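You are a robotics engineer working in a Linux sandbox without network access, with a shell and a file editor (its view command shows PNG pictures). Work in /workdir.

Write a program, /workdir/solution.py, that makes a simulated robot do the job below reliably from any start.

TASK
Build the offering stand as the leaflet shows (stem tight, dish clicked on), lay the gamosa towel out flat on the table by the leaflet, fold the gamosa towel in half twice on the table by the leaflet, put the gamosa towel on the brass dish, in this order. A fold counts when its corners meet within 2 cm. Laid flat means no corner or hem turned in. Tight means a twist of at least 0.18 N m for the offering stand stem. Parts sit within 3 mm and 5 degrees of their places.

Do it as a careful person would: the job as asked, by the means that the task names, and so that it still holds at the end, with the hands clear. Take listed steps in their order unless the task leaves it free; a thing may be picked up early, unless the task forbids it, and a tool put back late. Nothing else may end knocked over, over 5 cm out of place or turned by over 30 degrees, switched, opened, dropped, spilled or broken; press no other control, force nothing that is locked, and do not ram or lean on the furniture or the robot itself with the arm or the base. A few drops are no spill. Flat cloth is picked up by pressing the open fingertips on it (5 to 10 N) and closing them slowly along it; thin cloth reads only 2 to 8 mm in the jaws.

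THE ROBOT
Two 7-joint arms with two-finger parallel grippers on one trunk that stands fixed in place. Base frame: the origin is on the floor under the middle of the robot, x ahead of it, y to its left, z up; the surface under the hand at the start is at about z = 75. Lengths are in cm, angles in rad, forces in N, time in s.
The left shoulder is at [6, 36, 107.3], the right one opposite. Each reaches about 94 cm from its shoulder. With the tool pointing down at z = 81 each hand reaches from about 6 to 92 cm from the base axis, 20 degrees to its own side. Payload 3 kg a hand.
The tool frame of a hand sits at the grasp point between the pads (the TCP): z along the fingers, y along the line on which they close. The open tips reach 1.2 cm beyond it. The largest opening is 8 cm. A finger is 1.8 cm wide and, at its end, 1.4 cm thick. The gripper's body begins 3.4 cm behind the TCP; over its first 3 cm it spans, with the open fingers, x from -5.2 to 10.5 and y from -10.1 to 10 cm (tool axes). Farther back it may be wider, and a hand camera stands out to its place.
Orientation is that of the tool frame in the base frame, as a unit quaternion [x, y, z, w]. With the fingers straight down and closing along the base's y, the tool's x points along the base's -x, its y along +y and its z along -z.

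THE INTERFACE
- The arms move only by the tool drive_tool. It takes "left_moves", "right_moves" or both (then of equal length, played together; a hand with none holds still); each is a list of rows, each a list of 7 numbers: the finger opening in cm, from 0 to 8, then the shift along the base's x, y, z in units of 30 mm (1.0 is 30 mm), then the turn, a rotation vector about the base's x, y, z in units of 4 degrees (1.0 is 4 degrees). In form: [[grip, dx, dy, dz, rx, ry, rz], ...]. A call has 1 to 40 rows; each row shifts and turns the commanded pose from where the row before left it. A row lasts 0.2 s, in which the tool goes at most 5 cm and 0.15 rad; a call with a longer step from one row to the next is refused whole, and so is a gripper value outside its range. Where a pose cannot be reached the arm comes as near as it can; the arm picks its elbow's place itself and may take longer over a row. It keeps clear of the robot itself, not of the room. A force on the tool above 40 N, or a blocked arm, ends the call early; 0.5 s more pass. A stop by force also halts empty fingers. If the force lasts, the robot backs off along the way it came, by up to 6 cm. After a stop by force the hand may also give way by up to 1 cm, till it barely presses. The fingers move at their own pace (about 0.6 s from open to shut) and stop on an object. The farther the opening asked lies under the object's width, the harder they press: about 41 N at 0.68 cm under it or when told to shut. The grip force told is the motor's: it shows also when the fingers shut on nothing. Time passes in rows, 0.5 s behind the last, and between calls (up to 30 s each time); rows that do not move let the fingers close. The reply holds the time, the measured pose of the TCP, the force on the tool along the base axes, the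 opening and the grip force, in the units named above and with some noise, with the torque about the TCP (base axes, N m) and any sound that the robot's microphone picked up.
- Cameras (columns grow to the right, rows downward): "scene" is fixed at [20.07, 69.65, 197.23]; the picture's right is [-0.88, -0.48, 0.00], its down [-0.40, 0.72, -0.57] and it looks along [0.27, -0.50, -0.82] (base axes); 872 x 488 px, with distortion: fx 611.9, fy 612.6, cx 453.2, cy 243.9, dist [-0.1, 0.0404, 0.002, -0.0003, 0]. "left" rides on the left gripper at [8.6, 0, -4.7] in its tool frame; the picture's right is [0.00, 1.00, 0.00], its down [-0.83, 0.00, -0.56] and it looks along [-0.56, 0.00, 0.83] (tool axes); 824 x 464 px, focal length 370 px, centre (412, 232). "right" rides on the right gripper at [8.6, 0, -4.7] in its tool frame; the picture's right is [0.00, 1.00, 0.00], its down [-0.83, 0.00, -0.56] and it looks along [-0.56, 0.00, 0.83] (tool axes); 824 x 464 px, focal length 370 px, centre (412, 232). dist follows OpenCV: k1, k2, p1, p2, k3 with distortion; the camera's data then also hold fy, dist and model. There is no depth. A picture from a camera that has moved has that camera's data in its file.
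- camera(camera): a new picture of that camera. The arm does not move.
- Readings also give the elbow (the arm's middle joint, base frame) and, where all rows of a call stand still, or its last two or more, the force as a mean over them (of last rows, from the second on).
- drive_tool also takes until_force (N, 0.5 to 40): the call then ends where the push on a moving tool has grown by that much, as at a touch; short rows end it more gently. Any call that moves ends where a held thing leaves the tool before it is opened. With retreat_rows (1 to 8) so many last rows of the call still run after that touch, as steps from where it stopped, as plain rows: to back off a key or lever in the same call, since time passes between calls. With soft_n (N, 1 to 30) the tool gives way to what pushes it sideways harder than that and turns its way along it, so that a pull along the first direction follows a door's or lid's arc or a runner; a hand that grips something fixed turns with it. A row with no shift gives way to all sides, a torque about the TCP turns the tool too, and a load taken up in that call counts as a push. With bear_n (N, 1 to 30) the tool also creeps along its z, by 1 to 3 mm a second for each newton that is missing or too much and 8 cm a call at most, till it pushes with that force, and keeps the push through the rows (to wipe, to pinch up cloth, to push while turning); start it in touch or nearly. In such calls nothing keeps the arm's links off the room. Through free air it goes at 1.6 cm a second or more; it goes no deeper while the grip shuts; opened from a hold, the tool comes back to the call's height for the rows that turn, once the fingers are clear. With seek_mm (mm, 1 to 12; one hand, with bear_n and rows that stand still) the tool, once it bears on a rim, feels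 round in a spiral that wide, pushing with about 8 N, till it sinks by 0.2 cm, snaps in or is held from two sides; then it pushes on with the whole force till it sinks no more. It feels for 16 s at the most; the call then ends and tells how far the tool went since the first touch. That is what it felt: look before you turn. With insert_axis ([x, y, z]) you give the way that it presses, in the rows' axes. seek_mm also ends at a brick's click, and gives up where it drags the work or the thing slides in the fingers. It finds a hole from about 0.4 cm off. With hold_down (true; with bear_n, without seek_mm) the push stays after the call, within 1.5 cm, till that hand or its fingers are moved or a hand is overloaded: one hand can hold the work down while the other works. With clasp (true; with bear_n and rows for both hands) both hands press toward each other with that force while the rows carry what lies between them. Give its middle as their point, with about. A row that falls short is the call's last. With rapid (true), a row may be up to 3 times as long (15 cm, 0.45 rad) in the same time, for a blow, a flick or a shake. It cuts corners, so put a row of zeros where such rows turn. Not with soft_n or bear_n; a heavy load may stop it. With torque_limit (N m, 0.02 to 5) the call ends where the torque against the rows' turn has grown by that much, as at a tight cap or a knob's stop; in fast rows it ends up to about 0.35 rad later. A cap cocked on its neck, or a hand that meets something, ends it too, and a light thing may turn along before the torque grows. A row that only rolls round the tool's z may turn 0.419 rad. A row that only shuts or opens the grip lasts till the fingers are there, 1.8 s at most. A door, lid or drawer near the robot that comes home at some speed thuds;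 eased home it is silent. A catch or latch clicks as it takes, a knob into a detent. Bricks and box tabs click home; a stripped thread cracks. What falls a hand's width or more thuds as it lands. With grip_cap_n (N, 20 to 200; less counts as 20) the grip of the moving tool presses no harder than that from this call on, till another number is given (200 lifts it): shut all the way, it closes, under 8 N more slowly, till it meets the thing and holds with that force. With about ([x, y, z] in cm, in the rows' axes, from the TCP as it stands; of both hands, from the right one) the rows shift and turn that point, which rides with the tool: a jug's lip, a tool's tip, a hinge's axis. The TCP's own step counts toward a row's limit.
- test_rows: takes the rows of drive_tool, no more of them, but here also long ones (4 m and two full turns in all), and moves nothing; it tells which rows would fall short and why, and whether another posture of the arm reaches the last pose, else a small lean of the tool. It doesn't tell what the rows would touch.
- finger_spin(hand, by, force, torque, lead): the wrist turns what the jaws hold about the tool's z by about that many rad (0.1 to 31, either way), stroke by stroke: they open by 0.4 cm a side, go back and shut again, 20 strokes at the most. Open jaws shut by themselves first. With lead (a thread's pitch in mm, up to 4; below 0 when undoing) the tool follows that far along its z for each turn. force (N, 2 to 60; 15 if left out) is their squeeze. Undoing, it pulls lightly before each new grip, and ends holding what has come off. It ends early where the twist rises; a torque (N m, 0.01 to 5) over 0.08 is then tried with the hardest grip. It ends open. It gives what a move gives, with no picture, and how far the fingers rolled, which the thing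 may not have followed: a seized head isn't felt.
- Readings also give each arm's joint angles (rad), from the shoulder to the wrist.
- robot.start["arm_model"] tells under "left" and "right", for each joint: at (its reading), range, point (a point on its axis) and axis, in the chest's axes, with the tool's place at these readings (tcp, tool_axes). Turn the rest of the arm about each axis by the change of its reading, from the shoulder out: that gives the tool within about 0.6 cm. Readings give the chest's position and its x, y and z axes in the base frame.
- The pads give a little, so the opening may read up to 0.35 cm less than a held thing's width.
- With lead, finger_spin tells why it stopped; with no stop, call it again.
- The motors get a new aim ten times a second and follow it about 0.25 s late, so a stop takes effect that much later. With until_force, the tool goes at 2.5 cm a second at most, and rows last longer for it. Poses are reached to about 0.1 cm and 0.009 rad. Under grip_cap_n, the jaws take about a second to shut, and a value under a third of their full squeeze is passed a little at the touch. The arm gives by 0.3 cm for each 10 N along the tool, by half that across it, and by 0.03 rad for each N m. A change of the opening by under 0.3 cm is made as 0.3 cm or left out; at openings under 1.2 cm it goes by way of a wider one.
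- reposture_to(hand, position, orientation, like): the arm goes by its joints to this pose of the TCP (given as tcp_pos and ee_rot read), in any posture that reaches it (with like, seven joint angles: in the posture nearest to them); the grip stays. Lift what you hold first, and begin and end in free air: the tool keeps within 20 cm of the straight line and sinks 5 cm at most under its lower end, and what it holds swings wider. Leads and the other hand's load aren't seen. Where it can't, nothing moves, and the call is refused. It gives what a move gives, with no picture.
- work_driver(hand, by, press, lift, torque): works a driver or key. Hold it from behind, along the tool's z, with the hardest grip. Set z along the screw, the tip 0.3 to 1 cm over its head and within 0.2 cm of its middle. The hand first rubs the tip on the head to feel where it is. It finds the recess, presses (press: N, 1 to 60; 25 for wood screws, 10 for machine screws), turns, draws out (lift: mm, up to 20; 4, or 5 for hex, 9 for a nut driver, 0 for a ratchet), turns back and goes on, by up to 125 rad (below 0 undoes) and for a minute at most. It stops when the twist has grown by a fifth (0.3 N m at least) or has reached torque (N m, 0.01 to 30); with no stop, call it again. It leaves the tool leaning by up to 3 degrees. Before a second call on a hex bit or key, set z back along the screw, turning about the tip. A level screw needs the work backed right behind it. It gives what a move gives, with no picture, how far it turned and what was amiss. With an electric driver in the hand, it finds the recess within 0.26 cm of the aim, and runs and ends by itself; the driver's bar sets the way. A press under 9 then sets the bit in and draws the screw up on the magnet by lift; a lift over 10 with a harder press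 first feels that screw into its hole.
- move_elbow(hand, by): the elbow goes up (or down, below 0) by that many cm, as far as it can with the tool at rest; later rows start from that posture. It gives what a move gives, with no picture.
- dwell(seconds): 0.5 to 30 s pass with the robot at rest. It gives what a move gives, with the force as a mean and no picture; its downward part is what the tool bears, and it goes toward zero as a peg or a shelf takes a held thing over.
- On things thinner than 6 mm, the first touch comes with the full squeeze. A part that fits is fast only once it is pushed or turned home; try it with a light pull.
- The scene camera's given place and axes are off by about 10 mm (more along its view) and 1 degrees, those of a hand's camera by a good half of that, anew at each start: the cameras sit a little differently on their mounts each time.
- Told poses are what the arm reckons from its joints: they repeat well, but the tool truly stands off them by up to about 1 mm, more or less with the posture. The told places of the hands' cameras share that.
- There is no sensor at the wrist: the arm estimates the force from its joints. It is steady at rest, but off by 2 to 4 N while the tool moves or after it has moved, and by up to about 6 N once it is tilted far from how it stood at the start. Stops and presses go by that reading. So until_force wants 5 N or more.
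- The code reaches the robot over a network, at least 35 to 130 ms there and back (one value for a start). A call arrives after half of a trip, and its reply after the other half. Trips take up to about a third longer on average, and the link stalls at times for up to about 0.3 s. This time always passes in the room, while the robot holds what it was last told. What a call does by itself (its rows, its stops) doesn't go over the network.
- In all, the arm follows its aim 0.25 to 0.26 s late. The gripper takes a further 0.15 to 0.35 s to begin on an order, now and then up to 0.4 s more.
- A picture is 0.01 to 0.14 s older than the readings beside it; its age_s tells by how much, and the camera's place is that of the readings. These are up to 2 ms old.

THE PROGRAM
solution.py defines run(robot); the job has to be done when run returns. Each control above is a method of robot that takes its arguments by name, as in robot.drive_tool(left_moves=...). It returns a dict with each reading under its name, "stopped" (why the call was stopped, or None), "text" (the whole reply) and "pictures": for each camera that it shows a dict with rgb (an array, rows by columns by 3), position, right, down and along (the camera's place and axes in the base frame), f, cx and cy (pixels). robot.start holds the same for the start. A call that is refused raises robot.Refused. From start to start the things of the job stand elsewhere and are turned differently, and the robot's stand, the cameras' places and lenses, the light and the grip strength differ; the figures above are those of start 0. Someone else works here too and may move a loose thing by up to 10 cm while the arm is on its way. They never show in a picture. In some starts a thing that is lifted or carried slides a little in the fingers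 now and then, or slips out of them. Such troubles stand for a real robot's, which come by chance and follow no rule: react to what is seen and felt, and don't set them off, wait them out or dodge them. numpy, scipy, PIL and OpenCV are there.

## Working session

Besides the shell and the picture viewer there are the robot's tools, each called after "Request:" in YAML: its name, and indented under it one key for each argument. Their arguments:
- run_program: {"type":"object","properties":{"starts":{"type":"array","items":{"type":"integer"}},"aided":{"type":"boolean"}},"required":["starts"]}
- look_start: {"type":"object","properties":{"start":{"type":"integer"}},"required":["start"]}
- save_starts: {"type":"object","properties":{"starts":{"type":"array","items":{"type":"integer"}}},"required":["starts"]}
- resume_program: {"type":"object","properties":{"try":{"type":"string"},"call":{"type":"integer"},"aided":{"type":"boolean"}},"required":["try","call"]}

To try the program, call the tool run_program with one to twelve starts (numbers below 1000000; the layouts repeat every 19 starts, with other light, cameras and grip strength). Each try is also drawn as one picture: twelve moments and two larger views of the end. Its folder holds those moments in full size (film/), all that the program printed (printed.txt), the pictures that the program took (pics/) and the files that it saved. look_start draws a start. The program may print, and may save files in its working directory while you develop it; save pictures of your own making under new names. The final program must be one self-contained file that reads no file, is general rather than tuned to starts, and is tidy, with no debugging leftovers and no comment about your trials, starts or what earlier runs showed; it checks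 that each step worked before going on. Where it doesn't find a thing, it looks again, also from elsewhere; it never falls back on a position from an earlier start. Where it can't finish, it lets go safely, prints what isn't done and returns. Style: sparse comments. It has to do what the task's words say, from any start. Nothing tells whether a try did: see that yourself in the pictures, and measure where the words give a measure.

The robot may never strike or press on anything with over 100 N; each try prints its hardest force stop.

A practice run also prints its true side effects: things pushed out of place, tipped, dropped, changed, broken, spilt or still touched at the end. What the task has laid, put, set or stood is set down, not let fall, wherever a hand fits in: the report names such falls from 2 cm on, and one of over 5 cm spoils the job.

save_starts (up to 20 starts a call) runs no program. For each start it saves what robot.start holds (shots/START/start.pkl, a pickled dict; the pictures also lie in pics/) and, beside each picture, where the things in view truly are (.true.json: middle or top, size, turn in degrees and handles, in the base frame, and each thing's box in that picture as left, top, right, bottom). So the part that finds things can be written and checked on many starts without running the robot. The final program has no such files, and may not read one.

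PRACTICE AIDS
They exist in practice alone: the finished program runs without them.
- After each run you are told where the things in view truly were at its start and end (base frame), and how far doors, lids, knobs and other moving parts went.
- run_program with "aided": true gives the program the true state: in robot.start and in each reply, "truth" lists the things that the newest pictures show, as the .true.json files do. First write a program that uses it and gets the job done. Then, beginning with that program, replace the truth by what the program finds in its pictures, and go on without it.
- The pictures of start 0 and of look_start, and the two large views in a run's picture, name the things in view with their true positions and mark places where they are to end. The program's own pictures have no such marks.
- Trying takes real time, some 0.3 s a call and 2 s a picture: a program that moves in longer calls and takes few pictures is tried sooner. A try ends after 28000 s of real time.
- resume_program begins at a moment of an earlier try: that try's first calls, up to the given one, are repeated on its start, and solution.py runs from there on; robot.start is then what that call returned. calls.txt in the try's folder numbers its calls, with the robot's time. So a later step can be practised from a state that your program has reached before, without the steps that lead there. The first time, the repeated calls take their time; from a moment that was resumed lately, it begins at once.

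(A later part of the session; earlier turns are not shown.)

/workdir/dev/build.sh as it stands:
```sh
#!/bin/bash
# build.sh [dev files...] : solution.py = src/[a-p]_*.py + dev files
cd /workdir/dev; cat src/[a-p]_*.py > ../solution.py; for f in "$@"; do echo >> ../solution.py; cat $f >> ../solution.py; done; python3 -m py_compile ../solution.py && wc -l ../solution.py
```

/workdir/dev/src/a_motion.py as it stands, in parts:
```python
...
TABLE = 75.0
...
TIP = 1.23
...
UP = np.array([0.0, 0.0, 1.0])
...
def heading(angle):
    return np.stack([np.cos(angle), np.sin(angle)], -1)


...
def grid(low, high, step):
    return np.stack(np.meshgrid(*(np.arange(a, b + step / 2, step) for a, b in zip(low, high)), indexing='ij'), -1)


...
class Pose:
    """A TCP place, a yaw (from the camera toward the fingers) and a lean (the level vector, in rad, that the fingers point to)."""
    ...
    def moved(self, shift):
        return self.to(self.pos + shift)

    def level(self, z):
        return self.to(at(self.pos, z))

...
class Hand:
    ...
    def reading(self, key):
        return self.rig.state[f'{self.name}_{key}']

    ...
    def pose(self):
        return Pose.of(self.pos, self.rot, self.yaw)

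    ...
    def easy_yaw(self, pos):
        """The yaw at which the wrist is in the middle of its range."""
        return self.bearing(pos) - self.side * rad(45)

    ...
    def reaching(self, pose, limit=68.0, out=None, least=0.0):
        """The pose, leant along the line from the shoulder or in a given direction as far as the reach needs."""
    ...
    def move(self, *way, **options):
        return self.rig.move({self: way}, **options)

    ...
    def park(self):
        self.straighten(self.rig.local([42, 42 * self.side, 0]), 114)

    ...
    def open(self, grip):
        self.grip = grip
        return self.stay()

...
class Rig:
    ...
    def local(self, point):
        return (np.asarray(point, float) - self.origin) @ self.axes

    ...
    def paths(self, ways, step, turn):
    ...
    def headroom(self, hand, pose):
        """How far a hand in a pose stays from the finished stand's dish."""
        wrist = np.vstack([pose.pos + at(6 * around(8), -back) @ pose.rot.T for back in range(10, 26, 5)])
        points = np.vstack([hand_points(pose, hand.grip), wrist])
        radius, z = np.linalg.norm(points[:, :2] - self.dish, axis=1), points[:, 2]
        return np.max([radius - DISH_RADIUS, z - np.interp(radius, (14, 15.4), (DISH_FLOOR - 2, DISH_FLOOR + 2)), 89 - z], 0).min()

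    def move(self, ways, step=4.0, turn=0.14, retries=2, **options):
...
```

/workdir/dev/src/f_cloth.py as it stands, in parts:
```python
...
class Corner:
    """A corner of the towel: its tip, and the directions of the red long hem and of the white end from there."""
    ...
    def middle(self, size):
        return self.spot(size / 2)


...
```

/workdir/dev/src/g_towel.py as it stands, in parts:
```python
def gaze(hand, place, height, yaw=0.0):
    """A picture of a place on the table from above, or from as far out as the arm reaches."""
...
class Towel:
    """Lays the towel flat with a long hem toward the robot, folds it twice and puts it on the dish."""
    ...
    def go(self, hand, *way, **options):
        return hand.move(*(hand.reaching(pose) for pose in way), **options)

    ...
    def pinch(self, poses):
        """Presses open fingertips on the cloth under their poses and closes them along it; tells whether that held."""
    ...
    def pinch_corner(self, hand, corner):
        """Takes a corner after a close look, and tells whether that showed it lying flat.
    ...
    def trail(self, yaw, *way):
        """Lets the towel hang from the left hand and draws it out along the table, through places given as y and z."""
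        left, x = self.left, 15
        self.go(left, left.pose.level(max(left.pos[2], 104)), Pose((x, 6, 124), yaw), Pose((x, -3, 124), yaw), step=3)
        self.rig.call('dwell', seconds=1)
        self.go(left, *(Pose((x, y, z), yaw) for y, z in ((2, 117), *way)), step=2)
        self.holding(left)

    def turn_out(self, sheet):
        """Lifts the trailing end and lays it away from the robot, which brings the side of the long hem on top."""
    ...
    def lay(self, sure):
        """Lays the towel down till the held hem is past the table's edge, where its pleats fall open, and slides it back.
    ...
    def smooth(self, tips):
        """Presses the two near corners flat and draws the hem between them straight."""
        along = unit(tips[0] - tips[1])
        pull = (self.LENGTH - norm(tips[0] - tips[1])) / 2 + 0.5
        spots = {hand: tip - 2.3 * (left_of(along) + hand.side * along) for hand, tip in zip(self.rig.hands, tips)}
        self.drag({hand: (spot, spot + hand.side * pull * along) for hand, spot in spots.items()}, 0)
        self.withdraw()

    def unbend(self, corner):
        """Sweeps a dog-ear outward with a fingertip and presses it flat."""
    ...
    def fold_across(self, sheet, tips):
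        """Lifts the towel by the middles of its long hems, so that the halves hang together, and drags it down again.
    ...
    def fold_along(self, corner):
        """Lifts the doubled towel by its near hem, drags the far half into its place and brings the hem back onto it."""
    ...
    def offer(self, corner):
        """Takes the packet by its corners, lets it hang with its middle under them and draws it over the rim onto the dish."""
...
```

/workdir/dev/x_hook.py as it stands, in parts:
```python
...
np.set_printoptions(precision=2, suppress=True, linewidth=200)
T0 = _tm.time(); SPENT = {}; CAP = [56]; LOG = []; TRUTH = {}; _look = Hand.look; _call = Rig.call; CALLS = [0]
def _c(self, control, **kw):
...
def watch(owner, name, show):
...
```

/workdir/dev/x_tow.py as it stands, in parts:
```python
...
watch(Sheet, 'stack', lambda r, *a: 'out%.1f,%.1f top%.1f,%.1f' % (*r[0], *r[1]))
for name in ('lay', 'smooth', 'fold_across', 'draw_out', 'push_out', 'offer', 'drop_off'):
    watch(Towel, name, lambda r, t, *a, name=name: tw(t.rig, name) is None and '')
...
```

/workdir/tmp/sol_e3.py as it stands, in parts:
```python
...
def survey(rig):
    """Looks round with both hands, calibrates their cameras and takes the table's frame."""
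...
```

```bash
cd /workdir/dev; cat src/e_stand.py
```

```text
def persist(what, step, recover, tries=4):
    trouble = None
    for _ in range(tries):
        try:
            if trouble:
                recover()
            return step()
        except Trouble as error:
            trouble = error
            print(f'Could not {what}: {trouble}.')
    with suppress(Trouble):
        recover()
    raise Stuck(what)


class Stand:
    """Builds the stand with the right hand: foot, petal ring, silver collar, stem, dish."""
    SEAT, ROD_TOP, STEM_TOP, DISH_BASE = 81.4, 85.7, 91.2, 90.05
    HANG = rad(40)

    def __init__(self, rig):
        self.rig, self.hand = rig, rig.right
        self.dish = Part('dish', brass, [(16.26, 3.5), (15.41, 3.32), (14.53, 1.5), (9.9, 1.38), (4.92, 1.41)], 13.5)
        self.foot = Part('foot', brass, [(7.48, 0.65), (6.75, 1.2)], 7.5)
        self.collar = Part('silver collar', silver, [(2.7, 1.3), (0.52, 2.0)], 2.7)
        self.stem = Stem('stem', brass, [(2.7, 6.5)], 2.7)
        self.ring = Part('petal ring', brass, [(2.7, 0.9), (0.52, 1.2)], 2.7)
        self.loose = [self.dish, self.foot, self.collar, self.stem, self.ring]
        self.held = None
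        self.swings = itertools.cycle([(0, -0.4, 0.4, -0.9, -1.5), (-0.9, -1.5), (0.4, 0.9)])

    def build(self, views):
        self.rig.left.park()
        self.spot_all(views)
        for what, step in (('put the petal ring on the rod', lambda: self.thread(self.ring, 0.0)),
                           ('put the silver collar on the rod', lambda: self.thread(self.collar, 1.2)),
                           ('put the stem on the rod', self.place_stem),
                           ('screw the stem tight', self.tighten),
                           ('click the dish on', self.mount_dish)):
            persist(what, step, self.recover, 5)

    def others(self, part):
        return [other for other in self.loose if other is not part and other.place is not None]

    def spot_all(self, views):
        for index, part in enumerate(self.loose):
            known = [other for other in self.loose[:index] if other.place is not None]
            score, place, axis = spot_part(views, part, known, (0, -HALF_WIDTH), (LEAFLET + 8, HALF_WIDTH), 0.25)
            part.place, part.axis = (place, axis) if score > 0.3 else (None, None)

    def sweep(self):
        self.spot_all([overhead(self.hand, np.array(place), 38) for place in ((26, -30), (8, -30), (12, -10), (22, 4))])

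    def find(self, part, yaw=None):
        """Looks at a part from straight above, following it if it is no longer where it was."""
        for _ in range(5):
            if part.place is None:
                self.sweep()
                if part.place is None:
                    break
            view = overhead(self.hand, part.place, max(26, 22 + 1.2 * part.radius), yaw)
            for reach in (2, 13):
                score, place, axis = spot_part([view], part, self.others(part), part.place - reach, part.place + reach,
                                               0.12 if part.radius < 4 else 0.25)
                if score > (0.75 if part is self.stem else 0.4):
                    break
            if axis is None and place is not None:
                base, strength = fit_rims(view, part.rims, at(place, TABLE), 0.7)
                place, score = base[:2], score * (strength > 0.55)
            part.place, part.axis = (place, axis) if score > 0.35 else (None, None)
            if part.place is not None and norm(place - view.eye[:2]) < 2.5:
                return
        raise Trouble(f'the {part.name} was not found')

    def clearance(self, pose, grip, target=None):
        """How far the hand stays from the leaflet and from all parts but the target."""
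        points = hand_points(pose, grip)
        shapes = {self.foot: ((7.5, 1.3), (5.5, 3.2), (4, 4.8), (2.7, 16.5)), self.dish: ((16.3, 3.5),), self.stem: ((3.9, 6.6),)}
        gaps = [np.maximum(LEAFLET + 0.3 * (points[:, 2] - TABLE) - points[:, 0], abs(points[:, 1]) - 22)]
        for part in self.others(target):
            distance = np.linalg.norm(points[:, :2] - part.place, axis=1)
            gaps += [np.maximum(distance - radius, points[:, 2] - TABLE - top) for radius, top in shapes.get(part, ((2.7, 2),))]
        return np.min(gaps)

    def top_grasp(self, part, z, grip):
        easy = self.hand.easy_yaw(part.place)
        poses = [Pose(at(part.place, z), easy + rad(turn)) for turn in range(-120, 121, 6)]
        return max(poses, key=lambda pose: min(self.clearance(pose, grip, part), 2.5) - 0.3 * abs(pose.yaw - easy))

    def close_on(self, grasp, part, low, high):
        hand = self.hand
        hand.move(grasp.moved(-3 * grasp.rot[:, 2]), step=2.5)
        if hand.touch(grasp.pos - hand.pos, force=8, step=0.5):
            raise Trouble(f'a finger came down on something at the {part.name}')
        hand.settle(grasp)
        hand.open(0)
        if not low < hand.gap < high:
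            hand.open(7.5 if high > 3 else 3)
            raise Trouble(f'the {part.name} was not between the fingers')
        self.held = part

    def release(self, grip, fitted=False):
        if fitted:
            self.loose.remove(self.held)
        self.held = None
        self.hand.open(grip)

    def pick_upright(self, part, z):
        hand = self.hand
        hand.grip = 7.2
        grasp = self.top_grasp(part, z, hand.grip)
        hand.move(*hand.way_to(grasp.level(z + 6.5), 93))
        base, strength = fit_rims(hand.look(), part.rims, at(part.place, TABLE), 1.2)
        if strength < 0.4 or norm(base[:2] - part.place) > 0.6:
            raise Trouble(f'the {part.name} has moved')
        self.close_on(grasp, part, 4.8, 5.7)
        return hand.pos[2] - TABLE

    def holding(self, part):
        if self.hand.gap < 0.2 or (part.radius < 4 and self.hand.gap < 4.6):
            raise Trouble(f'the {part.name} is no longer in the fingers')

    def follow_foot(self, view, least=0.4):
        base, strength = fit_rims(view, self.foot.rims, at(self.foot.place, TABLE), 1.0)
        if strength > least:
            self.foot.place = base[:2]
        return strength > least

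    def over_rod(self, part, hold, z):
        """Carries a part, held that far above its base, till its hole is over the rod."""
        hand = self.hand
        for _ in range(3):
            yaw = wrap(hand.pose.yaw, hand.easy_yaw(self.foot.place))
            hand.move(*hand.way_to(Pose(at(self.foot.place, z), yaw), z), step=2.5)
            self.holding(part)
            view, before = hand.look(), self.foot.place
            if self.follow_foot(view) and norm(self.foot.place - before) < 0.8:
                base, strength = fit_rims(view, part.rims[-1:], hand.pos - hold * UP, 0.8, floor=464)
                offset = base - hand.pos if strength > 0.3 else np.zeros(3)
                return hand.settle(Pose(at(self.foot.place - offset[:2], z), yaw))
            self.find(self.foot)
        raise Trouble('the foot was not where it was seen')

    def lower_onto_rod(self, seat, slack, step):
        hand = self.hand
        for seek in (5, 10, None):
            hand.touch(UP * (seat - 1.5 - hand.pos[2]), force=6, step=step)
            if hand.pos[2] < seat - 1:
                break
            if hand.pos[2] < seat + slack:
                return
            if seek:
                with suppress(Bump):
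                    hand.stay(5, bear_n=8, seek_mm=seek)
                hand.move(hand.pose.moved(0.1 * UP))
        raise Trouble('it did not go onto the rod')

    def thread(self, part, below):
        hand = self.hand
        self.find(self.foot)
        self.find(part)
        hold = self.pick_upright(part, TABLE + 1.5)
        away = unit(part.place - self.dish.place) * np.clip(20.5 - norm(part.place - self.dish.place), 0, 2.5)
        hand.move(hand.pose.moved(at(away, 0.8)), step=1)
        self.over_rod(part, hold, self.ROD_TOP + hold + 0.9)
        self.lower_onto_rod(self.SEAT + below + hold, 0.8, 0.4)
        self.holding(part)
        self.release(7, fitted=True)
        hand.move(hand.pose.level(94))

    def free_spot(self, part, poses_at):
        """The pose at which a held part is set down: clear of the edges and of the other parts, and not far off."""
        options = []
        for spot in grid((6, -36), (32, 0), 2).reshape(-1, 2):
            room = min(norm(spot - other.place) - other.radius - part.radius for other in self.others(part))
            options += [(min(room, 3) + min(self.clearance(pose, 7, part), 2) - 0.04 * norm(spot - part.place)
                         - 0.3 * max(abs(self.hand.stretch(pose) - 50) - 14, 0), spot, pose)
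                        for pose in poses_at(spot) if room > 0]
        return sorted(options, key=lambda option: -option[0])

    def set_down(self, pose):
        hand = self.hand
        hand.move(*hand.way_to(pose.moved(1.5 * UP), hand.pos[2]), step=2.5, turn=0.1)
        hand.touch(-3.5 * UP)
        self.release(7.2)
        hand.move(hand.pose.moved(-5 * hand.rot[:, 2]), step=2)

    def raise_stem(self):
        """Takes the lying stem by its head, tips it upright and stands it on the table."""
        hand, stem = self.hand, self.stem
        head = at(stem.place + 2.65 * stem.axis, TABLE + 2.7)
        hand.grip, swings = 7.6, next(self.swings)
        for yaw, lean in ((angle_of(-stem.axis), rad(22)), (angle_of(stem.axis), rad(43))):
            grasp = Pose(head, wrap(yaw, hand.easy_yaw(head)), -stem.axis * lean)
            way = hand.way_to(grasp.moved(-8 * grasp.rot[:, 2]), 95)
            for _, spot, upright in self.free_spot(stem, lambda spot: [
                    Pose(at(spot, TABLE + 5.85), grasp.yaw + turn, heading(angle_of(stem.axis) + turn) * (rad(83.5) - lean))
                    for turn in swings])[:48:4]:
                carry = grasp.moved(3 * UP), grasp.to(upright.pos + 2.5 * UP), upright.moved(2.5 * UP)
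                if hand.can(*way, grasp, *carry, upright, upright.moved(-6 * upright.rot[:, 2])):
                    hand.move(*way)
                    self.close_on(grasp, stem, 5.0, 5.7)
                    try:
                        hand.move(*carry, step=2, turn=0.1)
                    except Bump:
                        hand.move(hand.pose.moved(3 * UP), grasp.to(hand.pos + 3 * UP), step=2, turn=0.1)
                        self.set_down(grasp)
                        raise
                    self.holding(stem)
                    self.set_down(upright)
                    stem.place, stem.axis = spot, None
                    return hand.straighten(spot)
        raise Trouble('the stem is out of reach')

    def place_stem(self):
        hand, stem = self.hand, self.stem
        self.find(stem)
        if stem.axis is not None:
            self.raise_stem()
            self.find(stem)
            if stem.axis is not None:
                raise Trouble('the stem fell over')
        hold = self.pick_upright(stem, TABLE + 6.0)
        self.over_rod(stem, hold, self.ROD_TOP + hold + 0.8)
        self.lower_onto_rod(self.ROD_TOP - 0.5 + hold, 0.28, 0.2)
        self.holding(stem)
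        self.release(6.6, fitted=True)

    def tighten(self):
        """Turns the stem stroke by stroke, bearing down so that the foot stays, till two strokes in a row meet the twist."""
        hand, turned_by, firm = self.hand, 0.0, 0
        if hand.pos[2] > 93:
            self.find(self.foot)
        for _ in range(14):
            hand.grip = 6.8
            z = self.STEM_TOP - 0.5 + 0.5 * ramp(turned_by, 26, 0)
            start = Pose(at(self.foot.place, z), hand.easy_yaw(self.foot.place) + rad(125))
            if firm:
                start.yaw = min(start.yaw, hand.pose.yaw + 0.8)
            hand.move(*hand.way_to(start, z + 2.5)[:2], turn=0.14)
            if not self.follow_foot(hand.look()):
                raise Trouble('the foot has moved')
            hand.touch(at(self.foot.place, z) - hand.pos, force=8, step=0.5)
            hand.settle(start.to(at(self.foot.place, z)))
            hand.open(0)
            self.holding(self.stem)
            pose = hand.pose
            try:
                reply = hand.move(Pose(pose.pos, pose.yaw - (0.8 if firm else 4.7)), turn=0.1 if firm else 0.3, bear_n=18, torque_limit=0.35)
                firm = firm + 1 if reply['stopped'] else 0
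            except Bump:
                firm = 1
            turned_by += pose.yaw - hand.pose.yaw
            hand.open(6.8)
            if firm == 2:
                break
        hand.move(hand.pose.level(self.STEM_TOP + 4))
        hand.grip = 2.0
        hand.move(hand.pose.level(self.STEM_TOP + 2.5))
        hand.touch(-2.5 * UP, step=0.2)
        top = hand.pos[2] - TIP
        hand.move(hand.pose.level(100))
        if firm < 2 or abs(top - self.STEM_TOP) > 0.35:
            raise Trouble('the stem is not down on the collar')

    def rim_grasp(self, base, side, tilt=0.0):
        """The fingers astride the slanting wall of a dish whose other side hangs down by tilt."""
        out = heading(side)
        return Pose(base + turned(at(-tilt * left_of(out), 0)) @ at(15.4 * out, 2.95), side - math.pi / 2, out * (tilt - rad(23)))

    def carry_height(self, side):
        return self.STEM_TOP + 7 + 10 * max(heading(side) @ unit(self.dish.place - self.foot.place), 0)

    def tipping_way(self, side):
        """Tips the dish up over its far edge and lifts it: held level, it would pry the fingers open."""
        way = []
        for part in np.linspace(0, 1, 5):
            tilt = part * self.HANG
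            shift = heading(side) * (14.5 * (math.cos(tilt) - 1) + 2.5 * part) - [1.5 * (part > 0), 0]
            way.append(self.rim_grasp(at(self.dish.place + shift, TABLE + 14.5 * math.sin(tilt)), side, tilt))
        return way + [self.rim_grasp(at(self.dish.place + shift - [2, 0], self.carry_height(side)), side, self.HANG)]

    def levelling_way(self, place, side):
        """Brings the hanging dish down over the stem, level by the time that the stem takes its weight."""
        return [self.rim_grasp(at(place, self.STEM_TOP + height), side, part * self.HANG) for part, height in
                ((1, self.carry_height(side) - self.STEM_TOP), (1, 4), (0.75, 3), (0.5, 2.2), (0.25, 1.4), (0, 0.6), (0, -1.3))]

    def place_dish(self):
        hand, dish, foot = self.hand, self.dish, self.foot
        self.find(foot)
        self.find(dish)
        hand.grip = 3.0
        plans = []
        for first, last in itertools.product(np.radians(np.arange(135, 230, 15)), np.radians(np.arange(120, 250, 15))):
            up, down = self.tipping_way(first), self.levelling_way(foot.place, last)
            cost = (sum(max(abs(hand.stretch(pose) - 52) - 14, 0) for pose in (up[0], up[-1], down[0], down[-1]))
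                    + 3 * abs(first - math.pi) + 2 * abs(last - first) + 10 * max(2 - self.clearance(up[0], 3, dish), 0))
            plans.append((cost, last, up, down))
        for _, side, up, down in sorted(plans, key=lambda plan: plan[0])[:12]:
            way = hand.way_to(up[0].moved(-8 * up[0].rot[:, 2]), 98)
            if hand.can(*way, *up, *down):
                break
        else:
            raise Trouble('the dish is out of reach')
        hand.move(*way)
        base, strength = fit_rims(hand.look(), dish.rims, at(dish.place, TABLE), 1.2)
        if strength < 0.4 or norm(base[:2] - dish.place) > 0.6:
            raise Trouble('the dish has moved')
        self.close_on(up[0], dish, 0.3, 0.9)
        hand.move(*up[1:-1], step=1.5, turn=0.07)
        self.dish_swing()
        hand.move(up[-1], down[0], step=2, turn=0.07)
        down = self.levelling_way(foot.place - self.dish_swing(), side)
        hand.move(*down[1:-1], step=1.5, turn=0.1)
        hand.move(down[-1], step=0.4, until_force=16)
        self.release(3, fitted=True)
        hand.move(hand.pose.moved(-8 * hand.rot[:, 2]), step=2)

    def dish_swing(self):
        """How far the middle of the held dish has swung aside."""
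        self.holding(self.dish)
        pivot, axes = self.hand.pos, self.hand.rot @ turned([rad(-23), 0, 0]) @ [[0, 1, 0], [1, 0, 0], [0, 0, -1]]
        base, _, strength = fit_held_dish(self.hand.look(), self.dish.rims, pivot, pivot - axes @ [15.4, 0, 2.95], axes)
        if strength < 0.3 or self.hand.gap > 1.0:
            raise Trouble('the dish hangs askew in the fingers')
        return (base - pivot) @ axes[:, 1] * axes[:2, 1] * (strength > 0.42)

    def see_dish(self):
        """Whether the dish is seen level on its stem."""
        view = overhead(self.hand, self.foot.place, 46)
        base, strength = fit_rims(view, self.dish.rims, at(self.foot.place, self.DISH_BASE), 1.5)
        if strength > 0.6:
            self.dish.place = self.foot.place = base[:2]
        return strength > 0.6

    def mount_dish(self):
        """Sets the dish on the stem and presses its middle till it clicks."""
        hand, seated = self.hand, self.DISH_BASE + 1.5 + TIP + 0.2
        if self.dish in self.loose:
            self.place_dish()
        self.see_dish()
        hand.grip = 0
        hand.move(*hand.way_to(Pose(at(self.foot.place, seated + 2.5), hand.easy_yaw(self.foot.place)), 102))
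        if not hand.touch(-3.3 * UP, force=6, step=0.2) or hand.pos[2] < seated - 0.4:
            self.loose.append(self.dish)
            raise Trouble('the dish is not on the stem')
        clicked = hand.pos[2] > seated + 0.3 and 'heard' in hand.stay(5, bear_n=12, seek_mm=8)
        clicked = 'heard' in hand.stay(10, bear_n=29) or clicked
        if not clicked:
            hand.move(hand.pose.moved(0.5 * UP))
            clicked = 'heard' in hand.move(hand.pose.moved(-2.5 * UP), step=0.1, until_force=34)
        hand.move(hand.pose.level(102), step=2)
        hand.open(8)
        if not self.see_dish():
            raise Trouble('the dish does not sit level on the stem')
        if not clicked:
            raise Trouble('no click was heard')

    def recover(self):
        """Sets down what the hand still holds, and looks at the parts anew."""
        hand = self.hand
        part, pose = self.held if hand.gap > 0.25 else None, hand.pose
        if part is self.dish:
            self.return_dish()
        elif part:
            hand.move(pose.level(max(pose.pos[2], 93.5 if part is self.stem else 88.5)), step=2)
            self.set_down(self.free_spot(part, lambda spot: [pose.to(at(spot, TABLE + (6 if part is self.stem else 1.5)))])[0][2])
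        self.release(7 if hand.gap > 3.5 else 3)
        hand.rise(102)
        hand.grip = 8
        hand.straighten(np.array([18.0, -24.0]))
        if self.dish in self.loose:
            self.sweep()

    def return_dish(self):
        hand = self.hand
        side = hand.pose.yaw + math.pi / 2
        way = self.tipping_way(side)
        if norm(hand.pos[:2] - way[-1].pos[:2]) > 8 and hand.pos[2] > self.STEM_TOP:
            way = self.tipping_way(np.clip(side, rad(135), rad(210)))
            hand.move(way[-1].to(at(hand.pos, way[-1].pos[2])), way[-1], step=2, turn=0.07)
        hand.move(*[pose for pose in way[:0:-1] if pose.pos[2] < hand.pos[2] + 1], way[0].moved([-1.5, 0, 0.2]), step=1.5, turn=0.07)
        self.release(3)
        hand.move(hand.pose.moved(-6 * hand.rot[:, 2]), step=2)
```

```bash
cd /workdir/dev; cat > x_dry.py <<'EOF'
import re, inspect
np.set_printoptions(precision=1, suppress=True)
def P(v): return '(%s)' % ','.join('%.0f' % x for x in v)
def run(robot):
    rig = Rig(robot); survey(rig); L, R = rig.hands
    t = Towel(rig, np.array([22.5, -27.5])); print(rig.origin[:2].round(), end=' '); rig.dish = None
    R.park(); p = L.reaching(Pose((14, 26, 84), L.easy_yaw(np.array([14, 26])))); L.move(p.level(95)); t.pinch({L: p})
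    with suppress(Trouble): t.go(L, p.level(105), Pose((14, 52, 108), p.yaw), Pose((14, 54, 85), p.yaw))
    L.open(8); L.park()
    R.grip = 0; p = R.reaching(Pose((22, -10, 76), R.easy_yaw(np.array([22, -10]))))
    R.move(p.level(95), p.level(81)); R.touch(-6 * UP); 
    with suppress(Trouble): R.move(R.pose.moved([-6, -19.5, 0]), step=1.5, bear_n=10)
    R.park()
    el = lambda: ' '.join(h.name[0] + P(rig.local(h.reading('elbow'))) for h in rig.hands)
    def by(): return '/'.join([f.function for f in inspect.stack()[2:10] if f.function not in ('move', 'go', 'together', 'drive', '<listcomp>', 'mv', 'run', '<lambda>', 'test', 'DRY')][:2])
    _drive = Rig.drive; _move = Rig.move
    def drive(self, rows, **o):
        o.pop('bear_n', None)
        try: return _drive(self, rows, **o)
        except Trouble as e:
            print('\n !', by(), [h.name[0] + P(h.pos) for h in rows], re.findall(r'(left|right)[^\n]*\(row \d+: (?:the arm would )?([^\n]*?) cm', self.state['text']) or e, el(), end=' ')
            if isinstance(e, Short): raise
            return {'stopped': 'x'}
    def mv(self, ways, step=4, turn=0.14, retries=2, **o):
        self.dish = t.dish
        worst = min(self.headroom(h, pose) for h, path in self.paths(ways, 2, .1).items() for pose in path)
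        self.dish = None
        if worst < 1.5: print('\n dish %.1f' % worst, by(), end=' ')
        try: return _move(self, ways, max(step, 3), max(turn, .12), retries, **o)
        except Short:
            print('FAILED', end=' '); return {'stopped': 'x'}
    Rig.drive = drive; Rig.move = mv
    def touch(h, shift, **k):
        if shift[2] < -2: h.move(h.pose.level(TABLE + TIP + .5))
    Hand.touch = touch; Hand.look = lambda h: None; Hand.gap = property(lambda h: 0.37)
    Towel.check = lambda *a: None; Towel.pair = lambda *a: np.zeros(2); Towel.tauten = lambda *a: 37
    _call = Rig.call; Rig.call = lambda s, c, **k: None if c == 'dwell' else _call(s, c, **k)
    class Fake:
        cloth = grid((13, 3), (19, 35), .25).reshape(-1, 2); mask = None
        def __init__(s, *a): pass
        def again(s, c): return c
        def amount(s, *a): return np.ones(1)
        def hem_middle(s, tips, inward): return np.mean(tips, 0)
        def edge(s, p, d): return p + 3 * d
        def stack(s, *a): return np.array([4.2, .5]), np.array([4.5, 1.])
    globals()['Sheet'] = Fake
    C = lambda x, y, a, s=-1: Corner(np.array([x, y]), heading(rad(a)), heading(rad(a + 90 * s)))
    def folded(self, hand, corner, size, level=TABLE):
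        gaze(hand, corner.middle(size) - [2, 3], level - TABLE + 17 + 0.7 * size[1]); return corner, Fake()
    Towel.folded = folded
    _fp = Towel.free_pointing
    def fp(*a):
        r = _fp(*a); print('fp%.0f' % math.degrees(r), end=' '); return r
    Towel.free_pointing = fp
    _sl = Towel.sling; Towel.sling = lambda s, st, span, **o: _sl(s, st, span - 2, **o)
    def test(name, f):
        try: f()
        except Trouble as e: print('\n', name, 'trouble', e, end=' ')
    mx, my = t.middle; tips = [t.middle + v for v in ((-13.1, 20.6), (-13.1, -20.6), (13.1, -20.6), (13.1, 20.6))]
    DRY(locals())
EOF
cat > x_dry1.py <<'EOF'
def DRY(v):
    globals().update({k: x for k, x in v.items() if k not in ('P',)})
    test('first', lambda: (t.pinch_corner(L, C(22, 30, 200, 1)), t.trail(0, (21, 103), (41.5, 95)), gaze(R, np.array([16, 13]), 34, rad(70)), t.turn_out(Fake()),
                           t.pinch_corner(R, C(14, 8, 90)), t.lay(True)))
    test('smooth', lambda: (gaze(L, t.middle - [1, 0], 48), t.unbend(C(*tips[2], 90, 1)), t.unbend(C(*tips[1], 90, -1)), t.smooth(tips), gaze(L, t.middle - [1, 0], 48)))
    test('all', lambda: t.offer(t.fold_along(t.fold_across(Fake(), tips))))
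EOF
python3 - <<'EOF'
import re
s=open('x_tow.py').read()
s=s.replace("'draw_out', 'push_out', 'offer'","'draw_out', 'offer'")
s+='''
watch(Towel, 'tauten', lambda r, t, *a: 'span%.1f/%.2f/%.2f' % (r, t.left.gap, t.right.gap))
watch(Towel, 'unbend', lambda r, t, c: 'UNB%.0f,%.0f' % tuple(c.tip))
watch(Towel, 'shuffle', lambda *a: 'SHUF')
watch(Sheet, 'bluntness', lambda r, s, c: 'b%.2f' % r)
watch(Sheet, 'outer_tip', lambda r, *a: r and 'ot%.0f,%.0f%s' % (*r[0].tip, '?RL'[r[0].side]))
'''
open('x_tow.py','w').write(s)
s=open('x_hook.py').read().replace('CAP = [56]','CAP = [32]'); open('x_hook.py','w').write(s)
EOF
./build.sh x_dry.py x_dry1.py
```

```text
1850 ../solution.py
```

Request:
run_program:
  starts: [0,1,5,7,8,9,13,11]
  aided: true

```text
start 0: the program ran to its end; ended at 332 s after 176 calls; force stops 5, the hardest at 40 N; side effects: xo towel on the floor; picture: runs/127_start0/film.png
truly, at the start (base frame, cm): offering stand foot middle [77.1, -29.2, 80.3], turned -91.0 degrees; petal ring middle [59.9, -17.0, 75.6], turned -21.0 degrees; silver collar middle [61.4, -27.8, 76.0], turned -9.0 degrees; offering stand stem middle [60.2, -37.5, 77.4], turned -160.0 degrees; brass dish middle [74.0, -4.0, 76.7], turned -90.0 degrees; gamosa towel middle [67.5, 26.8, 76.9], its own corners [[61.2, 30.7, 76.1], [61.1, 17.8, 78.3], [70.0, 12.1, 76.1], [73.4, 31.9, 75.1]], 28% lying open; table by the leaflet top [74.5, 0.0, 75.0], turned -90.0 degrees; brass dish top [74.0, -4.0, 76.5], turned -90.0 degrees
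truly, at the end (base frame, cm): offering stand foot middle [77.1, -29.7, 80.3], turned -91.0 degrees; petal ring middle [58.8, -18.8, 75.6], turned -25.0 degrees; silver collar middle [61.4, -27.8, 76.0], turned -9.0 degrees; offering stand stem middle [60.2, -37.5, 77.4], turned -160.0 degrees; brass dish middle [77.7, -9.4, 77.0], turned -111.0 degrees; gamosa towel middle [57.7, 50.7, 1.2], its own corners [[68.7, 47.1, 0.7], [57.4, 48.2, 0.1], [42.7, 50.1, 0.3], [56.2, 38.0, 0.1]], 33% lying open; table by the leaflet top [74.5, 0.0, 75.0], turned -90.0 degrees; brass dish top [77.7, -9.4, 76.8], turned -111.0 degrees
[52.  0.] 
 ! touch/pinch ['r(16,7,78)'] the arm met something l(-28,36,135) r(-17,-23,115) 
 ! turn_out ['r(25,11,80)'] the arm met something l(-28,36,135) r(-19,-18,109) 
 ! unbend ['l(25,1,80)'] the arm met something l(-18,23,117) r(-56,-33,138) 
 ! touch/unbend ['l(25,1,80)'] the arm met something l(-17,24,117) r(-56,-33,138) fp-30 fp-30 
 dish 1.2 offer/<module> 
 dish 1.1 offer/<module>

start 1: the program ran to its end; ended at 332 s after 183 calls; force stops 4, the hardest at 41 N; side effects: xo towel on the floor; picture: runs/127_start1/film.png
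truly, at the start (base frame, cm): offering stand foot middle [70.2, -34.2, 80.3], turned -90.0 degrees; petal ring middle [55.2, -24.2, 75.6], turned 9.0 degrees; silver collar middle [54.6, -32.8, 76.0], turned -16.0 degrees; offering stand stem middle [54.6, -42.1, 77.4], turned -167.0 degrees; brass dish middle [69.0, -9.0, 76.7], turned -90.0 degrees; gamosa towel middle [62.5, 21.8, 76.9], its own corners [[56.2, 25.7, 76.1], [56.1, 12.8, 78.3], [65.0, 7.1, 76.1], [68.4, 26.9, 75.1]], 28% lying open; table by the leaflet top [69.5, -5.0, 75.0], turned -90.0 degrees; brass dish top [69.0, -9.0, 76.5], turned -90.0 degrees
truly, at the end (base frame, cm): offering stand foot middle [71.0, -37.1, 80.3], turned -91.0 degrees; silver collar middle [54.6, -32.9, 76.0], turned -16.0 degrees; offering stand stem middle [54.6, -42.1, 77.4], turned -167.0 degrees; brass dish middle [64.2, -18.9, 77.2], turned -129.0 degrees; gamosa towel middle [56.0, 48.1, 1.2], its own corners [[64.7, 62.0, 0.1], [51.4, 46.3, 2.1], [41.3, 47.5, 0.1], [50.5, 60.6, 0.1]], 44% lying open; table by the leaflet top [69.5, -5.0, 75.0], turned -90.0 degrees; brass dish top [64.2, -18.9, 76.9], turned -129.0 degrees
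[48. -4.] 
 ! touch/pinch ['r(16,7,78)'] the arm met something l(-27,40,137) r(-14,-22,121) 
 ! unbend ['l(7,0,78)'] the arm met something l(-17,29,126) r(-52,-29,138) 
 ! touch/unbend ['l(7,0,78)'] the arm met something l(-17,29,126) r(-52,-29,138) fp-30 
 ! sling/fold_along ['l(25,16,78)', 'r(25,3,78)'] [('left', 'meet the other arm; short by 0.4')] l(-10,49,106) r(-18,-10,113) 
 ! sling/fold_along ['l(25,16,78)', 'r(28,3,78)'] [('left', 'meet the other arm; short by 2.4')] l(-10,49,104) r(-16,-12,110) 
 ! sling ['l(26,16,78)', 'r(27,3,79)'] [('left', 'meet the other arm; short by 1.0')] l(-10,48,110) r(-17,-11,113) FAILED fp-30 
 dish 1.2 offer/<module> 
 dish 1.2 offer/<module>

start 5: the program ran to its end; ended at 319 s after 173 calls; force stops 3, the hardest at 40 N; side effects: xo towel on the floor; picture: runs/127_start5/film.png
truly, at the start (base frame, cm): offering stand foot middle [61.0, -40.0, 80.3], turned -91.0 degrees; petal ring middle [43.4, -27.0, 75.6], turned 20.0 degrees; silver collar middle [43.2, -37.3, 76.0], turned -3.0 degrees; offering stand stem middle [45.6, -47.0, 77.5], turned -105.0 degrees; brass dish middle [59.0, -14.0, 76.7], turned -90.0 degrees; gamosa towel middle [52.5, 16.8, 76.9], its own corners [[46.3, 20.7, 76.1], [46.1, 7.8, 78.3], [55.0, 2.0, 76.1], [58.4, 21.8, 75.1]], 28% lying open; table by the leaflet top [59.5, -10.0, 75.0], turned -90.0 degrees; brass dish top [59.0, -14.0, 76.5], turned -90.0 degrees; offering stand leaflet middle [85.0, -10.0, 88.3], turned -90.0 degrees
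truly, at the end (base frame, cm): offering stand foot middle [61.0, -40.0, 80.3], turned -91.0 degrees; petal ring middle [42.6, -27.5, 75.6], turned 28.0 degrees; silver collar middle [43.2, -37.3, 76.0], turned -3.0 degrees; offering stand stem middle [45.6, -47.0, 77.5], turned -105.0 degrees; brass dish middle [55.1, -20.0, 76.9], turned -38.0 degrees; gamosa towel middle [48.4, 43.4, 1.2], its own corners [[56.6, 49.7, 2.4], [38.6, 42.3, 0.1], [54.1, 41.3, 0.2], [34.9, 46.5, 0.6]], 35% lying open; table by the leaflet top [59.5, -10.0, 75.0], turned -90.0 degrees; brass dish top [55.1, -20.0, 76.7], turned -38.0 degrees
[ 38. -10.] 
 ! carry/lay ['l(16,36,106)', 'r(17,4,106)'] it slipped out of the fingers l(-29,45,140) r(-22,-22,138) 
 ! touch/drag ['r(13,4,78)'] the arm met something l(-12,40,133) r(-9,-20,130) 
 dish 0.8 unbend/<module> 
 dish -1.3 rise/straighten fp-30 
 ! touch/drag ['l(19,12,77)'] the arm met something l(-1,48,120) r(-41,-23,138) fp-30 
 dish 1.2 offer/<module> 
 dish 1.3 offer/<module>

start 7: the program ran to its end; ended at 348 s after 196 calls; force stops 2, the hardest at 40 N; side effects: xo towel on the floor; picture: runs/127_start7/film.png
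truly, at the start (base frame, cm): offering stand foot middle [54.1, -35.2, 80.3], turned -89.0 degrees; petal ring middle [42.4, -23.0, 75.6], turned 6.0 degrees; silver collar middle [40.3, -33.6, 76.0], turned 2.0 degrees; offering stand stem middle [36.5, -42.3, 77.4], turned -161.0 degrees; brass dish middle [54.0, -9.0, 76.7], turned -90.0 degrees; gamosa towel middle [47.5, 21.8, 76.9], its own corners [[41.3, 25.7, 76.1], [41.1, 12.8, 78.3], [50.0, 7.0, 76.1], [53.4, 26.8, 75.1]], 28% lying open; table by the leaflet top [54.5, -5.0, 75.0], turned -90.0 degrees; brass dish top [54.0, -9.0, 76.5], turned -90.0 degrees; offering stand leaflet middle [80.0, -5.0, 88.3], turned -90.0 degrees
truly, at the end (base frame, cm): offering stand foot middle [54.5, -38.4, 80.3], turned -91.0 degrees; silver collar middle [40.3, -33.6, 76.0], turned 2.0 degrees; offering stand stem middle [36.5, -42.3, 77.4], turned -161.0 degrees; brass dish middle [55.1, -19.5, 77.3], turned -158.0 degrees; gamosa towel middle [40.5, 48.8, 0.9], its own corners [[39.6, 63.1, 0.1], [39.8, 42.4, 2.2], [25.4, 45.2, 0.1], [40.5, 57.1, 1.1]], 43% lying open; table by the leaflet top [54.5, -5.0, 75.0], turned -90.0 degrees; brass dish top [55.1, -19.5, 77.1], turned -158.0 degrees
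[32. -5.] 
 ! touch/pinch ['r(16,7,78)'] the arm met something l(-25,40,140) r(-2,-24,128) fp-44 
 ! touch/scoop ['l(9,15,77)'] [('left', 'meet the other arm; short by 0.6')] l(-18,22,132) r(-38,-6,124) 
 ! sling/fold_along ['l(10,13,92)', 'r(2,3,90)'] [('right', 'meet the other arm; short by 1.4')] l(-30,22,134) r(-35,-15,134) 
 ! sling/fold_along ['l(10,14,92)', 'r(2,3,91)'] [('right', 'meet the other arm; short by 1.0')] l(-32,22,133) r(-37,-15,134) 
 ! sling ['l(9,14,93)', 'r(2,3,91)'] [('right', 'meet the other arm; short by 1.0')] l(-34,19,131) r(-37,-15,133) FAILED 
 ! sling/fold_along ['l(9,14,93)', 'r(2,3,91)'] [('left', 'meet the other arm; short by 1.1'), ('right', 'meet the other arm; short by 0.9')] l(-34,19,131) r(-37,-15,133) 
 ! sling/fold_along ['l(9,14,93)', 'r(2,3,91)'] [('left', 'meet the other arm; short by 1.0'), ('right', 'meet the other arm; short by 0.8')] l(-35,17,128) r(-38,-14,133) 
 ! sling ['l(9,14,93)', 'r(2,3,91)'] [('left', 'meet the other arm; short by 1.0'), ('right', 'meet the other arm; short by 0.9')] l(-35,17,128) r(-39,-14,132) FAILED fp-58 
 dish 1.2 offer/<module> 
 dish 1.1 offer/<module>

start 8: the program ran to its end; ended at 337 s after 195 calls; force stops 2, the hardest at 40 N; side effects: xo towel on the floor; picture: runs/127_start8/film.png
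truly, at the start (base frame, cm): offering stand foot middle [53.9, -29.9, 80.3], turned -87.0 degrees; petal ring middle [39.5, -19.8, 75.6], turned 3.0 degrees; silver collar middle [40.3, -27.2, 76.0], turned -9.0 degrees; offering stand stem middle [39.0, -37.1, 77.4], turned -150.0 degrees; brass dish middle [54.0, -4.0, 76.7], turned -90.0 degrees; gamosa towel middle [47.5, 26.8, 76.9], its own corners [[41.3, 30.7, 76.1], [41.1, 17.8, 78.3], [50.0, 12.0, 76.1], [53.4, 31.8, 75.1]], 28% lying open; table by the leaflet top [54.5, 0.0, 75.0], turned -90.0 degrees; brass dish top [54.0, -4.0, 76.5], turned -90.0 degrees; offering stand leaflet middle [80.0, 0.0, 88.3], turned -90.0 degrees
truly, at the end (base frame, cm): offering stand foot middle [54.0, -32.1, 80.3], turned -88.0 degrees; petal ring middle [39.5, -19.8, 75.6], turned 3.0 degrees; silver collar middle [40.3, -27.2, 76.0], turned -9.0 degrees; offering stand stem middle [39.0, -37.1, 77.4], turned -150.0 degrees; brass dish middle [56.7, -14.0, 77.4], turned -145.0 degrees; gamosa towel middle [38.5, 55.3, 1.6], its own corners [[45.1, 69.5, 0.1], [47.0, 51.1, 0.1], [36.7, 55.7, 0.6], [27.5, 61.9, 0.1]], 35% lying open; table by the leaflet top [54.5, 0.0, 75.0], turned -90.0 degrees; brass dish top [56.7, -14.1, 77.2], turned -145.0 degrees
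[32.  0.] 
 ! touch/pinch ['r(16,7,78)'] the arm met something l(-25,36,140) r(-2,-26,126) fp-44 
 ! sling/fold_along ['l(10,13,92)', 'r(2,3,90)'] [('right', 'meet the other arm; short by 1.3')] l(-28,22,137) r(-31,-19,135) 
 ! sling/fold_along ['l(9,14,92)', 'r(2,3,91)'] [('right', 'meet the other arm; short by 0.6')] l(-32,17,133) r(-35,-18,133) 
 ! sling ['l(9,14,93)', 'r(2,3,91)'] [('right', 'meet the other arm; short by 0.9')] l(-34,15,131) r(-36,-18,132) FAILED 
 ! sling/fold_along ['l(9,14,93)', 'r(2,3,91)'] [('left', 'meet the other arm; short by 1.1'), ('right', 'meet the other arm; short by 0.9')] l(-34,15,131) r(-36,-18,132) 
 ! sling/fold_along ['l(9,14,93)', 'r(2,3,91)'] [('left', 'meet the other arm; short by 1.0'), ('right', 'meet the other arm; short by 0.9')] l(-35,13,129) r(-36,-18,132) 
 ! sling ['l(9,14,93)', 'r(2,3,91)'] [('left', 'meet the other arm; short by 1.1'), ('right', 'meet the other arm; short by 0.9')] l(-35,13,129) r(-37,-17,132) FAILED fp-58 
 dish 1.2 offer/<module> 
 dish 1.2 offer/<module>

start 9: the program ran to its end; ended at 344 s after 177 calls; force stops 0; side effects: xo stem on the floor; xo towel on the floor; picture: runs/127_start9/film.png
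truly, at the start (base frame, cm): offering stand foot middle [50.0, -35.5, 80.3], turned -90.0 degrees; petal ring middle [35.0, -22.3, 75.6], turned 8.0 degrees; silver collar middle [35.6, -31.8, 76.0], turned -3.0 degrees; offering stand stem middle [31.3, -43.0, 77.4], turned -171.0 degrees; brass dish middle [49.0, -9.0, 76.7], turned -90.0 degrees; gamosa towel middle [42.5, 21.8, 76.9], its own corners [[36.2, 25.7, 76.1], [36.1, 12.8, 78.3], [45.0, 7.1, 76.1], [48.4, 26.8, 75.1]], 28% lying open; table by the leaflet top [49.5, -5.0, 75.0], turned -90.0 degrees; brass dish top [49.0, -9.0, 76.5], turned -90.0 degrees; offering stand leaflet middle [75.0, -5.0, 88.3], turned -90.0 degrees
truly, at the end (base frame, cm): offering stand foot middle [50.3, -47.5, 80.3], turned -63.0 degrees; silver collar middle [30.1, -40.2, 76.0], turned -39.0 degrees; offering stand stem middle [34.5, -81.1, 3.3], turned -118.0 degrees; brass dish middle [42.5, -27.4, 76.8], turned -83.0 degrees; gamosa towel middle [24.9, 33.4, 1.9], its own corners [[15.5, 29.4, 0.8], [25.2, 34.7, 0.1], [28.2, 22.7, 0.1], [29.6, 46.5, 0.7]], 28% lying open; table by the leaflet top [49.5, -5.0, 75.0], turned -90.0 degrees; brass dish top [42.5, -27.4, 76.5], turned -83.0 degrees
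[28. -4.] 
 dish 0.4 withdraw/smooth fp-58 fp-58 
 dish 1.2 offer/<module> 
 dish 1.2 offer/<module>

start 13: the program ran to its end; ended at 333 s after 175 calls; force stops 0; side effects: xo towel on the floor; picture: runs/127_start13/film.png
truly, at the start (base frame, cm): offering stand foot middle [61.3, -19.3, 80.3], turned -89.0 degrees; petal ring middle [42.3, -7.1, 75.6], turned 2.0 degrees; silver collar middle [42.7, -18.5, 76.0], turned -10.0 degrees; offering stand stem middle [44.0, -27.7, 77.4], turned -175.0 degrees; brass dish middle [59.0, 6.0, 76.7], turned -90.0 degrees; gamosa towel middle [52.5, 36.8, 76.9], its own corners [[46.2, 40.7, 76.1], [46.1, 27.8, 78.3], [54.9, 22.1, 76.1], [58.3, 41.9, 75.1]], 28% lying open; table by the leaflet top [59.5, 10.0, 75.0], turned -90.0 degrees; brass dish top [59.0, 6.0, 76.5], turned -90.0 degrees
truly, at the end (base frame, cm): offering stand foot middle [61.9, -31.2, 80.3], turned -60.0 degrees; petal ring middle [41.2, -10.2, 75.6], turned 8.0 degrees; silver collar middle [38.2, -24.7, 76.0], turned -84.0 degrees; offering stand stem middle [42.6, -29.6, 77.4], turned 163.0 degrees; brass dish middle [51.1, -12.6, 76.8], turned -73.0 degrees; gamosa towel middle [43.4, 56.5, 1.1], its own corners [[48.8, 65.6, 3.4], [42.2, 59.6, 3.3], [32.1, 57.6, 0.8], [37.3, 61.9, 0.4]], 33% lying open; table by the leaflet top [59.5, 10.0, 75.0], turned -90.0 degrees; brass dish top [51.1, -12.6, 76.5], turned -73.0 degrees
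[38. 10.] fp-30 fp-30 
 dish 1.2 offer/<module> 
 dish 1.3 offer/<module>

start 11: the program ran to its end; ended at 567 s after 400 calls; force stops 5, the hardest at 48 N; side effects: xo stem on the floor; xo towel on the floor; picture: runs/127_start11/film.png
truly, at the start (base frame, cm): offering stand foot middle [48.1, -34.0, 80.3], turned -132.0 degrees; petal ring middle [44.9, -13.0, 75.6], turned -67.0 degrees; silver collar middle [35.5, -19.0, 76.0], turned -58.0 degrees; offering stand stem middle [29.0, -25.5, 77.4], turned 154.0 degrees; brass dish middle [63.6, -12.7, 76.7], turned -135.0 degrees; gamosa towel middle [80.8, 13.6, 76.9], its own corners [[79.2, 20.8, 76.1], [70.0, 11.8, 78.3], [72.1, 1.5, 76.1], [88.5, 13.0, 75.1]], 28% lying open; table by the leaflet top [66.8, -10.3, 75.0], turned -135.0 degrees; brass dish top [63.6, -12.7, 76.5], turned -135.0 degrees; offering stand leaflet middle [84.8, -28.3, 88.3], turned -135.0 degrees
truly, at the end (base frame, cm): offering stand foot middle [46.3, -37.2, 80.3], turned -123.0 degrees; petal ring middle [32.9, -14.2, 75.6], turned -121.0 degrees; silver collar middle [30.8, -20.3, 76.0], turned -80.0 degrees; offering stand stem middle [24.0, -18.7, 2.4], turned 91.0 degrees; brass dish middle [38.6, -19.8, 77.4], turned -117.0 degrees; gamosa towel middle [93.9, 36.6, 1.1], its own corners [[110.5, 38.9, 0.1], [101.3, 33.5, 1.4], [92.6, 25.6, 0.1], [94.5, 51.5, 0.2]], 43% lying open; table by the leaflet top [66.8, -10.3, 75.0], turned -135.0 degrees; brass dish top [38.6, -19.8, 77.2], turned -117.0 degrees
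the other arm; short by 1.3')] l(-31,14,109) r(15,-36,120) 
 ! rise/straighten ['r(10,7,81)'] [('right', 'meet the other arm; short by 3.8')] l(-31,14,109) r(15,-36,120) 
 ! rise/straighten ['r(10,7,81)'] [('right', 'meet the other arm; short by 3.8')] l(-31,14,109) r(15,-36,120) 
 ! rise ['r(10,7,81)'] [('right', 'meet the other arm; short by 3.8')] l(-31,14,109) r(15,-36,120) FAILED fp-58 
 dish 0.9 draw_out/take_hem 
 dish -0.1 gaze/folded 
 ! clamp/take_hem ['r(6,-5,100)'] [('right', 'meet the other arm; short by 3.0')] l(-35,11,124) r(5,-38,129) 
 ! clamp/take_hem ['r(5,-5,99)'] [('right', 'meet the other arm; short by 2.1')] l(-35,14,121) r(7,-37,127) 
 ! clamp ['r(5,-4,99)'] [('right', 'meet the other arm; short by 1.6')] l(-36,16,118) r(7,-37,127) FAILED 
 ! clamp/take_hem ['r(-2,5,78)'] [('right', 'the arm is stretched; short by 0.4')] l(-36,16,118) r(-6,-29,102) 
 ! clamp/take_hem ['r(-2,5,77)'] [('right', 'the arm is stretched; short by 1.4')] l(-34,11,124) r(-5,-29,104) 
 ! clamp ['r(-2,5,77)'] [('right', 'the arm is stretched; short by 1.2')] l(-34,11,124) r(-6,-29,103) FAILED 
 ! sling/fold_along ['l(12,9,84)', 'r(-1,3,85)'] [('left', 'meet the other arm; short by 1.2')] l(-30,6,124) r(-6,-30,117) 
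 ! sling/fold_along ['l(10,12,92)', 'r(1,3,91)'] [('right', 'meet the other arm; short by 1.4')] l(-28,-8,128) r(-14,-34,122) 
 ! sling ['l(10,12,92)', 'r(1,3,92)'] [('right', 'meet the other arm; short by 0.7')] l(-28,-9,128) r(-15,-34,121) FAILED 
 ! sling/fold_along ['l(10,12,92)', 'r(1,3,92)'] [('left', 'meet the other arm; short by 0.6'), ('right', 'meet the other arm; short by 0.5')] l(-28,-9,128) r(-15,-34,121) 
 ! sling/fold_along ['l(11,13,90)', 'r(4,3,89)'] [('left', 'meet the other arm; short by 0.9')] l(-27,-9,127) r(-17,-35,122) fp-58 
 ! clamp/offer ['r(-1,5,87)'] [('right', 'the arm is stretched; short by 1.0')] l(-59,-19,138) r(-6,-28,107) 
 ! clamp/offer ['r(-1,6,87)'] [('right', 'the arm is stretched; short by 2.3')] l(-47,-25,136) r(-6,-28,107) 
 ! clamp ['r(-1,6,87)'] [('right', 'the arm is stretched; short by 2.2')] l(-47,-25,136) r(-6,-28,107) FAILED 
 ! clamp/offer ['r(-1,6,85)'] [('right', 'the arm is stretched; short by 1.2')] l(-47,-25,136) r(-6,-28,106) 
 ! clamp/offer ['r(-1,6,85)'] [('right', 'the arm is stretched; short by 0.7')] l(-48,-24,136) r(-6,-28,106) 
 ! clamp ['r(-1,6,85)'] [('right', 'the arm is stretched; short by 0.6')] l(-45,-25,135) r(-6,-28,106) FAILED 
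 dish 1.2 offer/<module> 
 dish 1.2 offer/<module>
```

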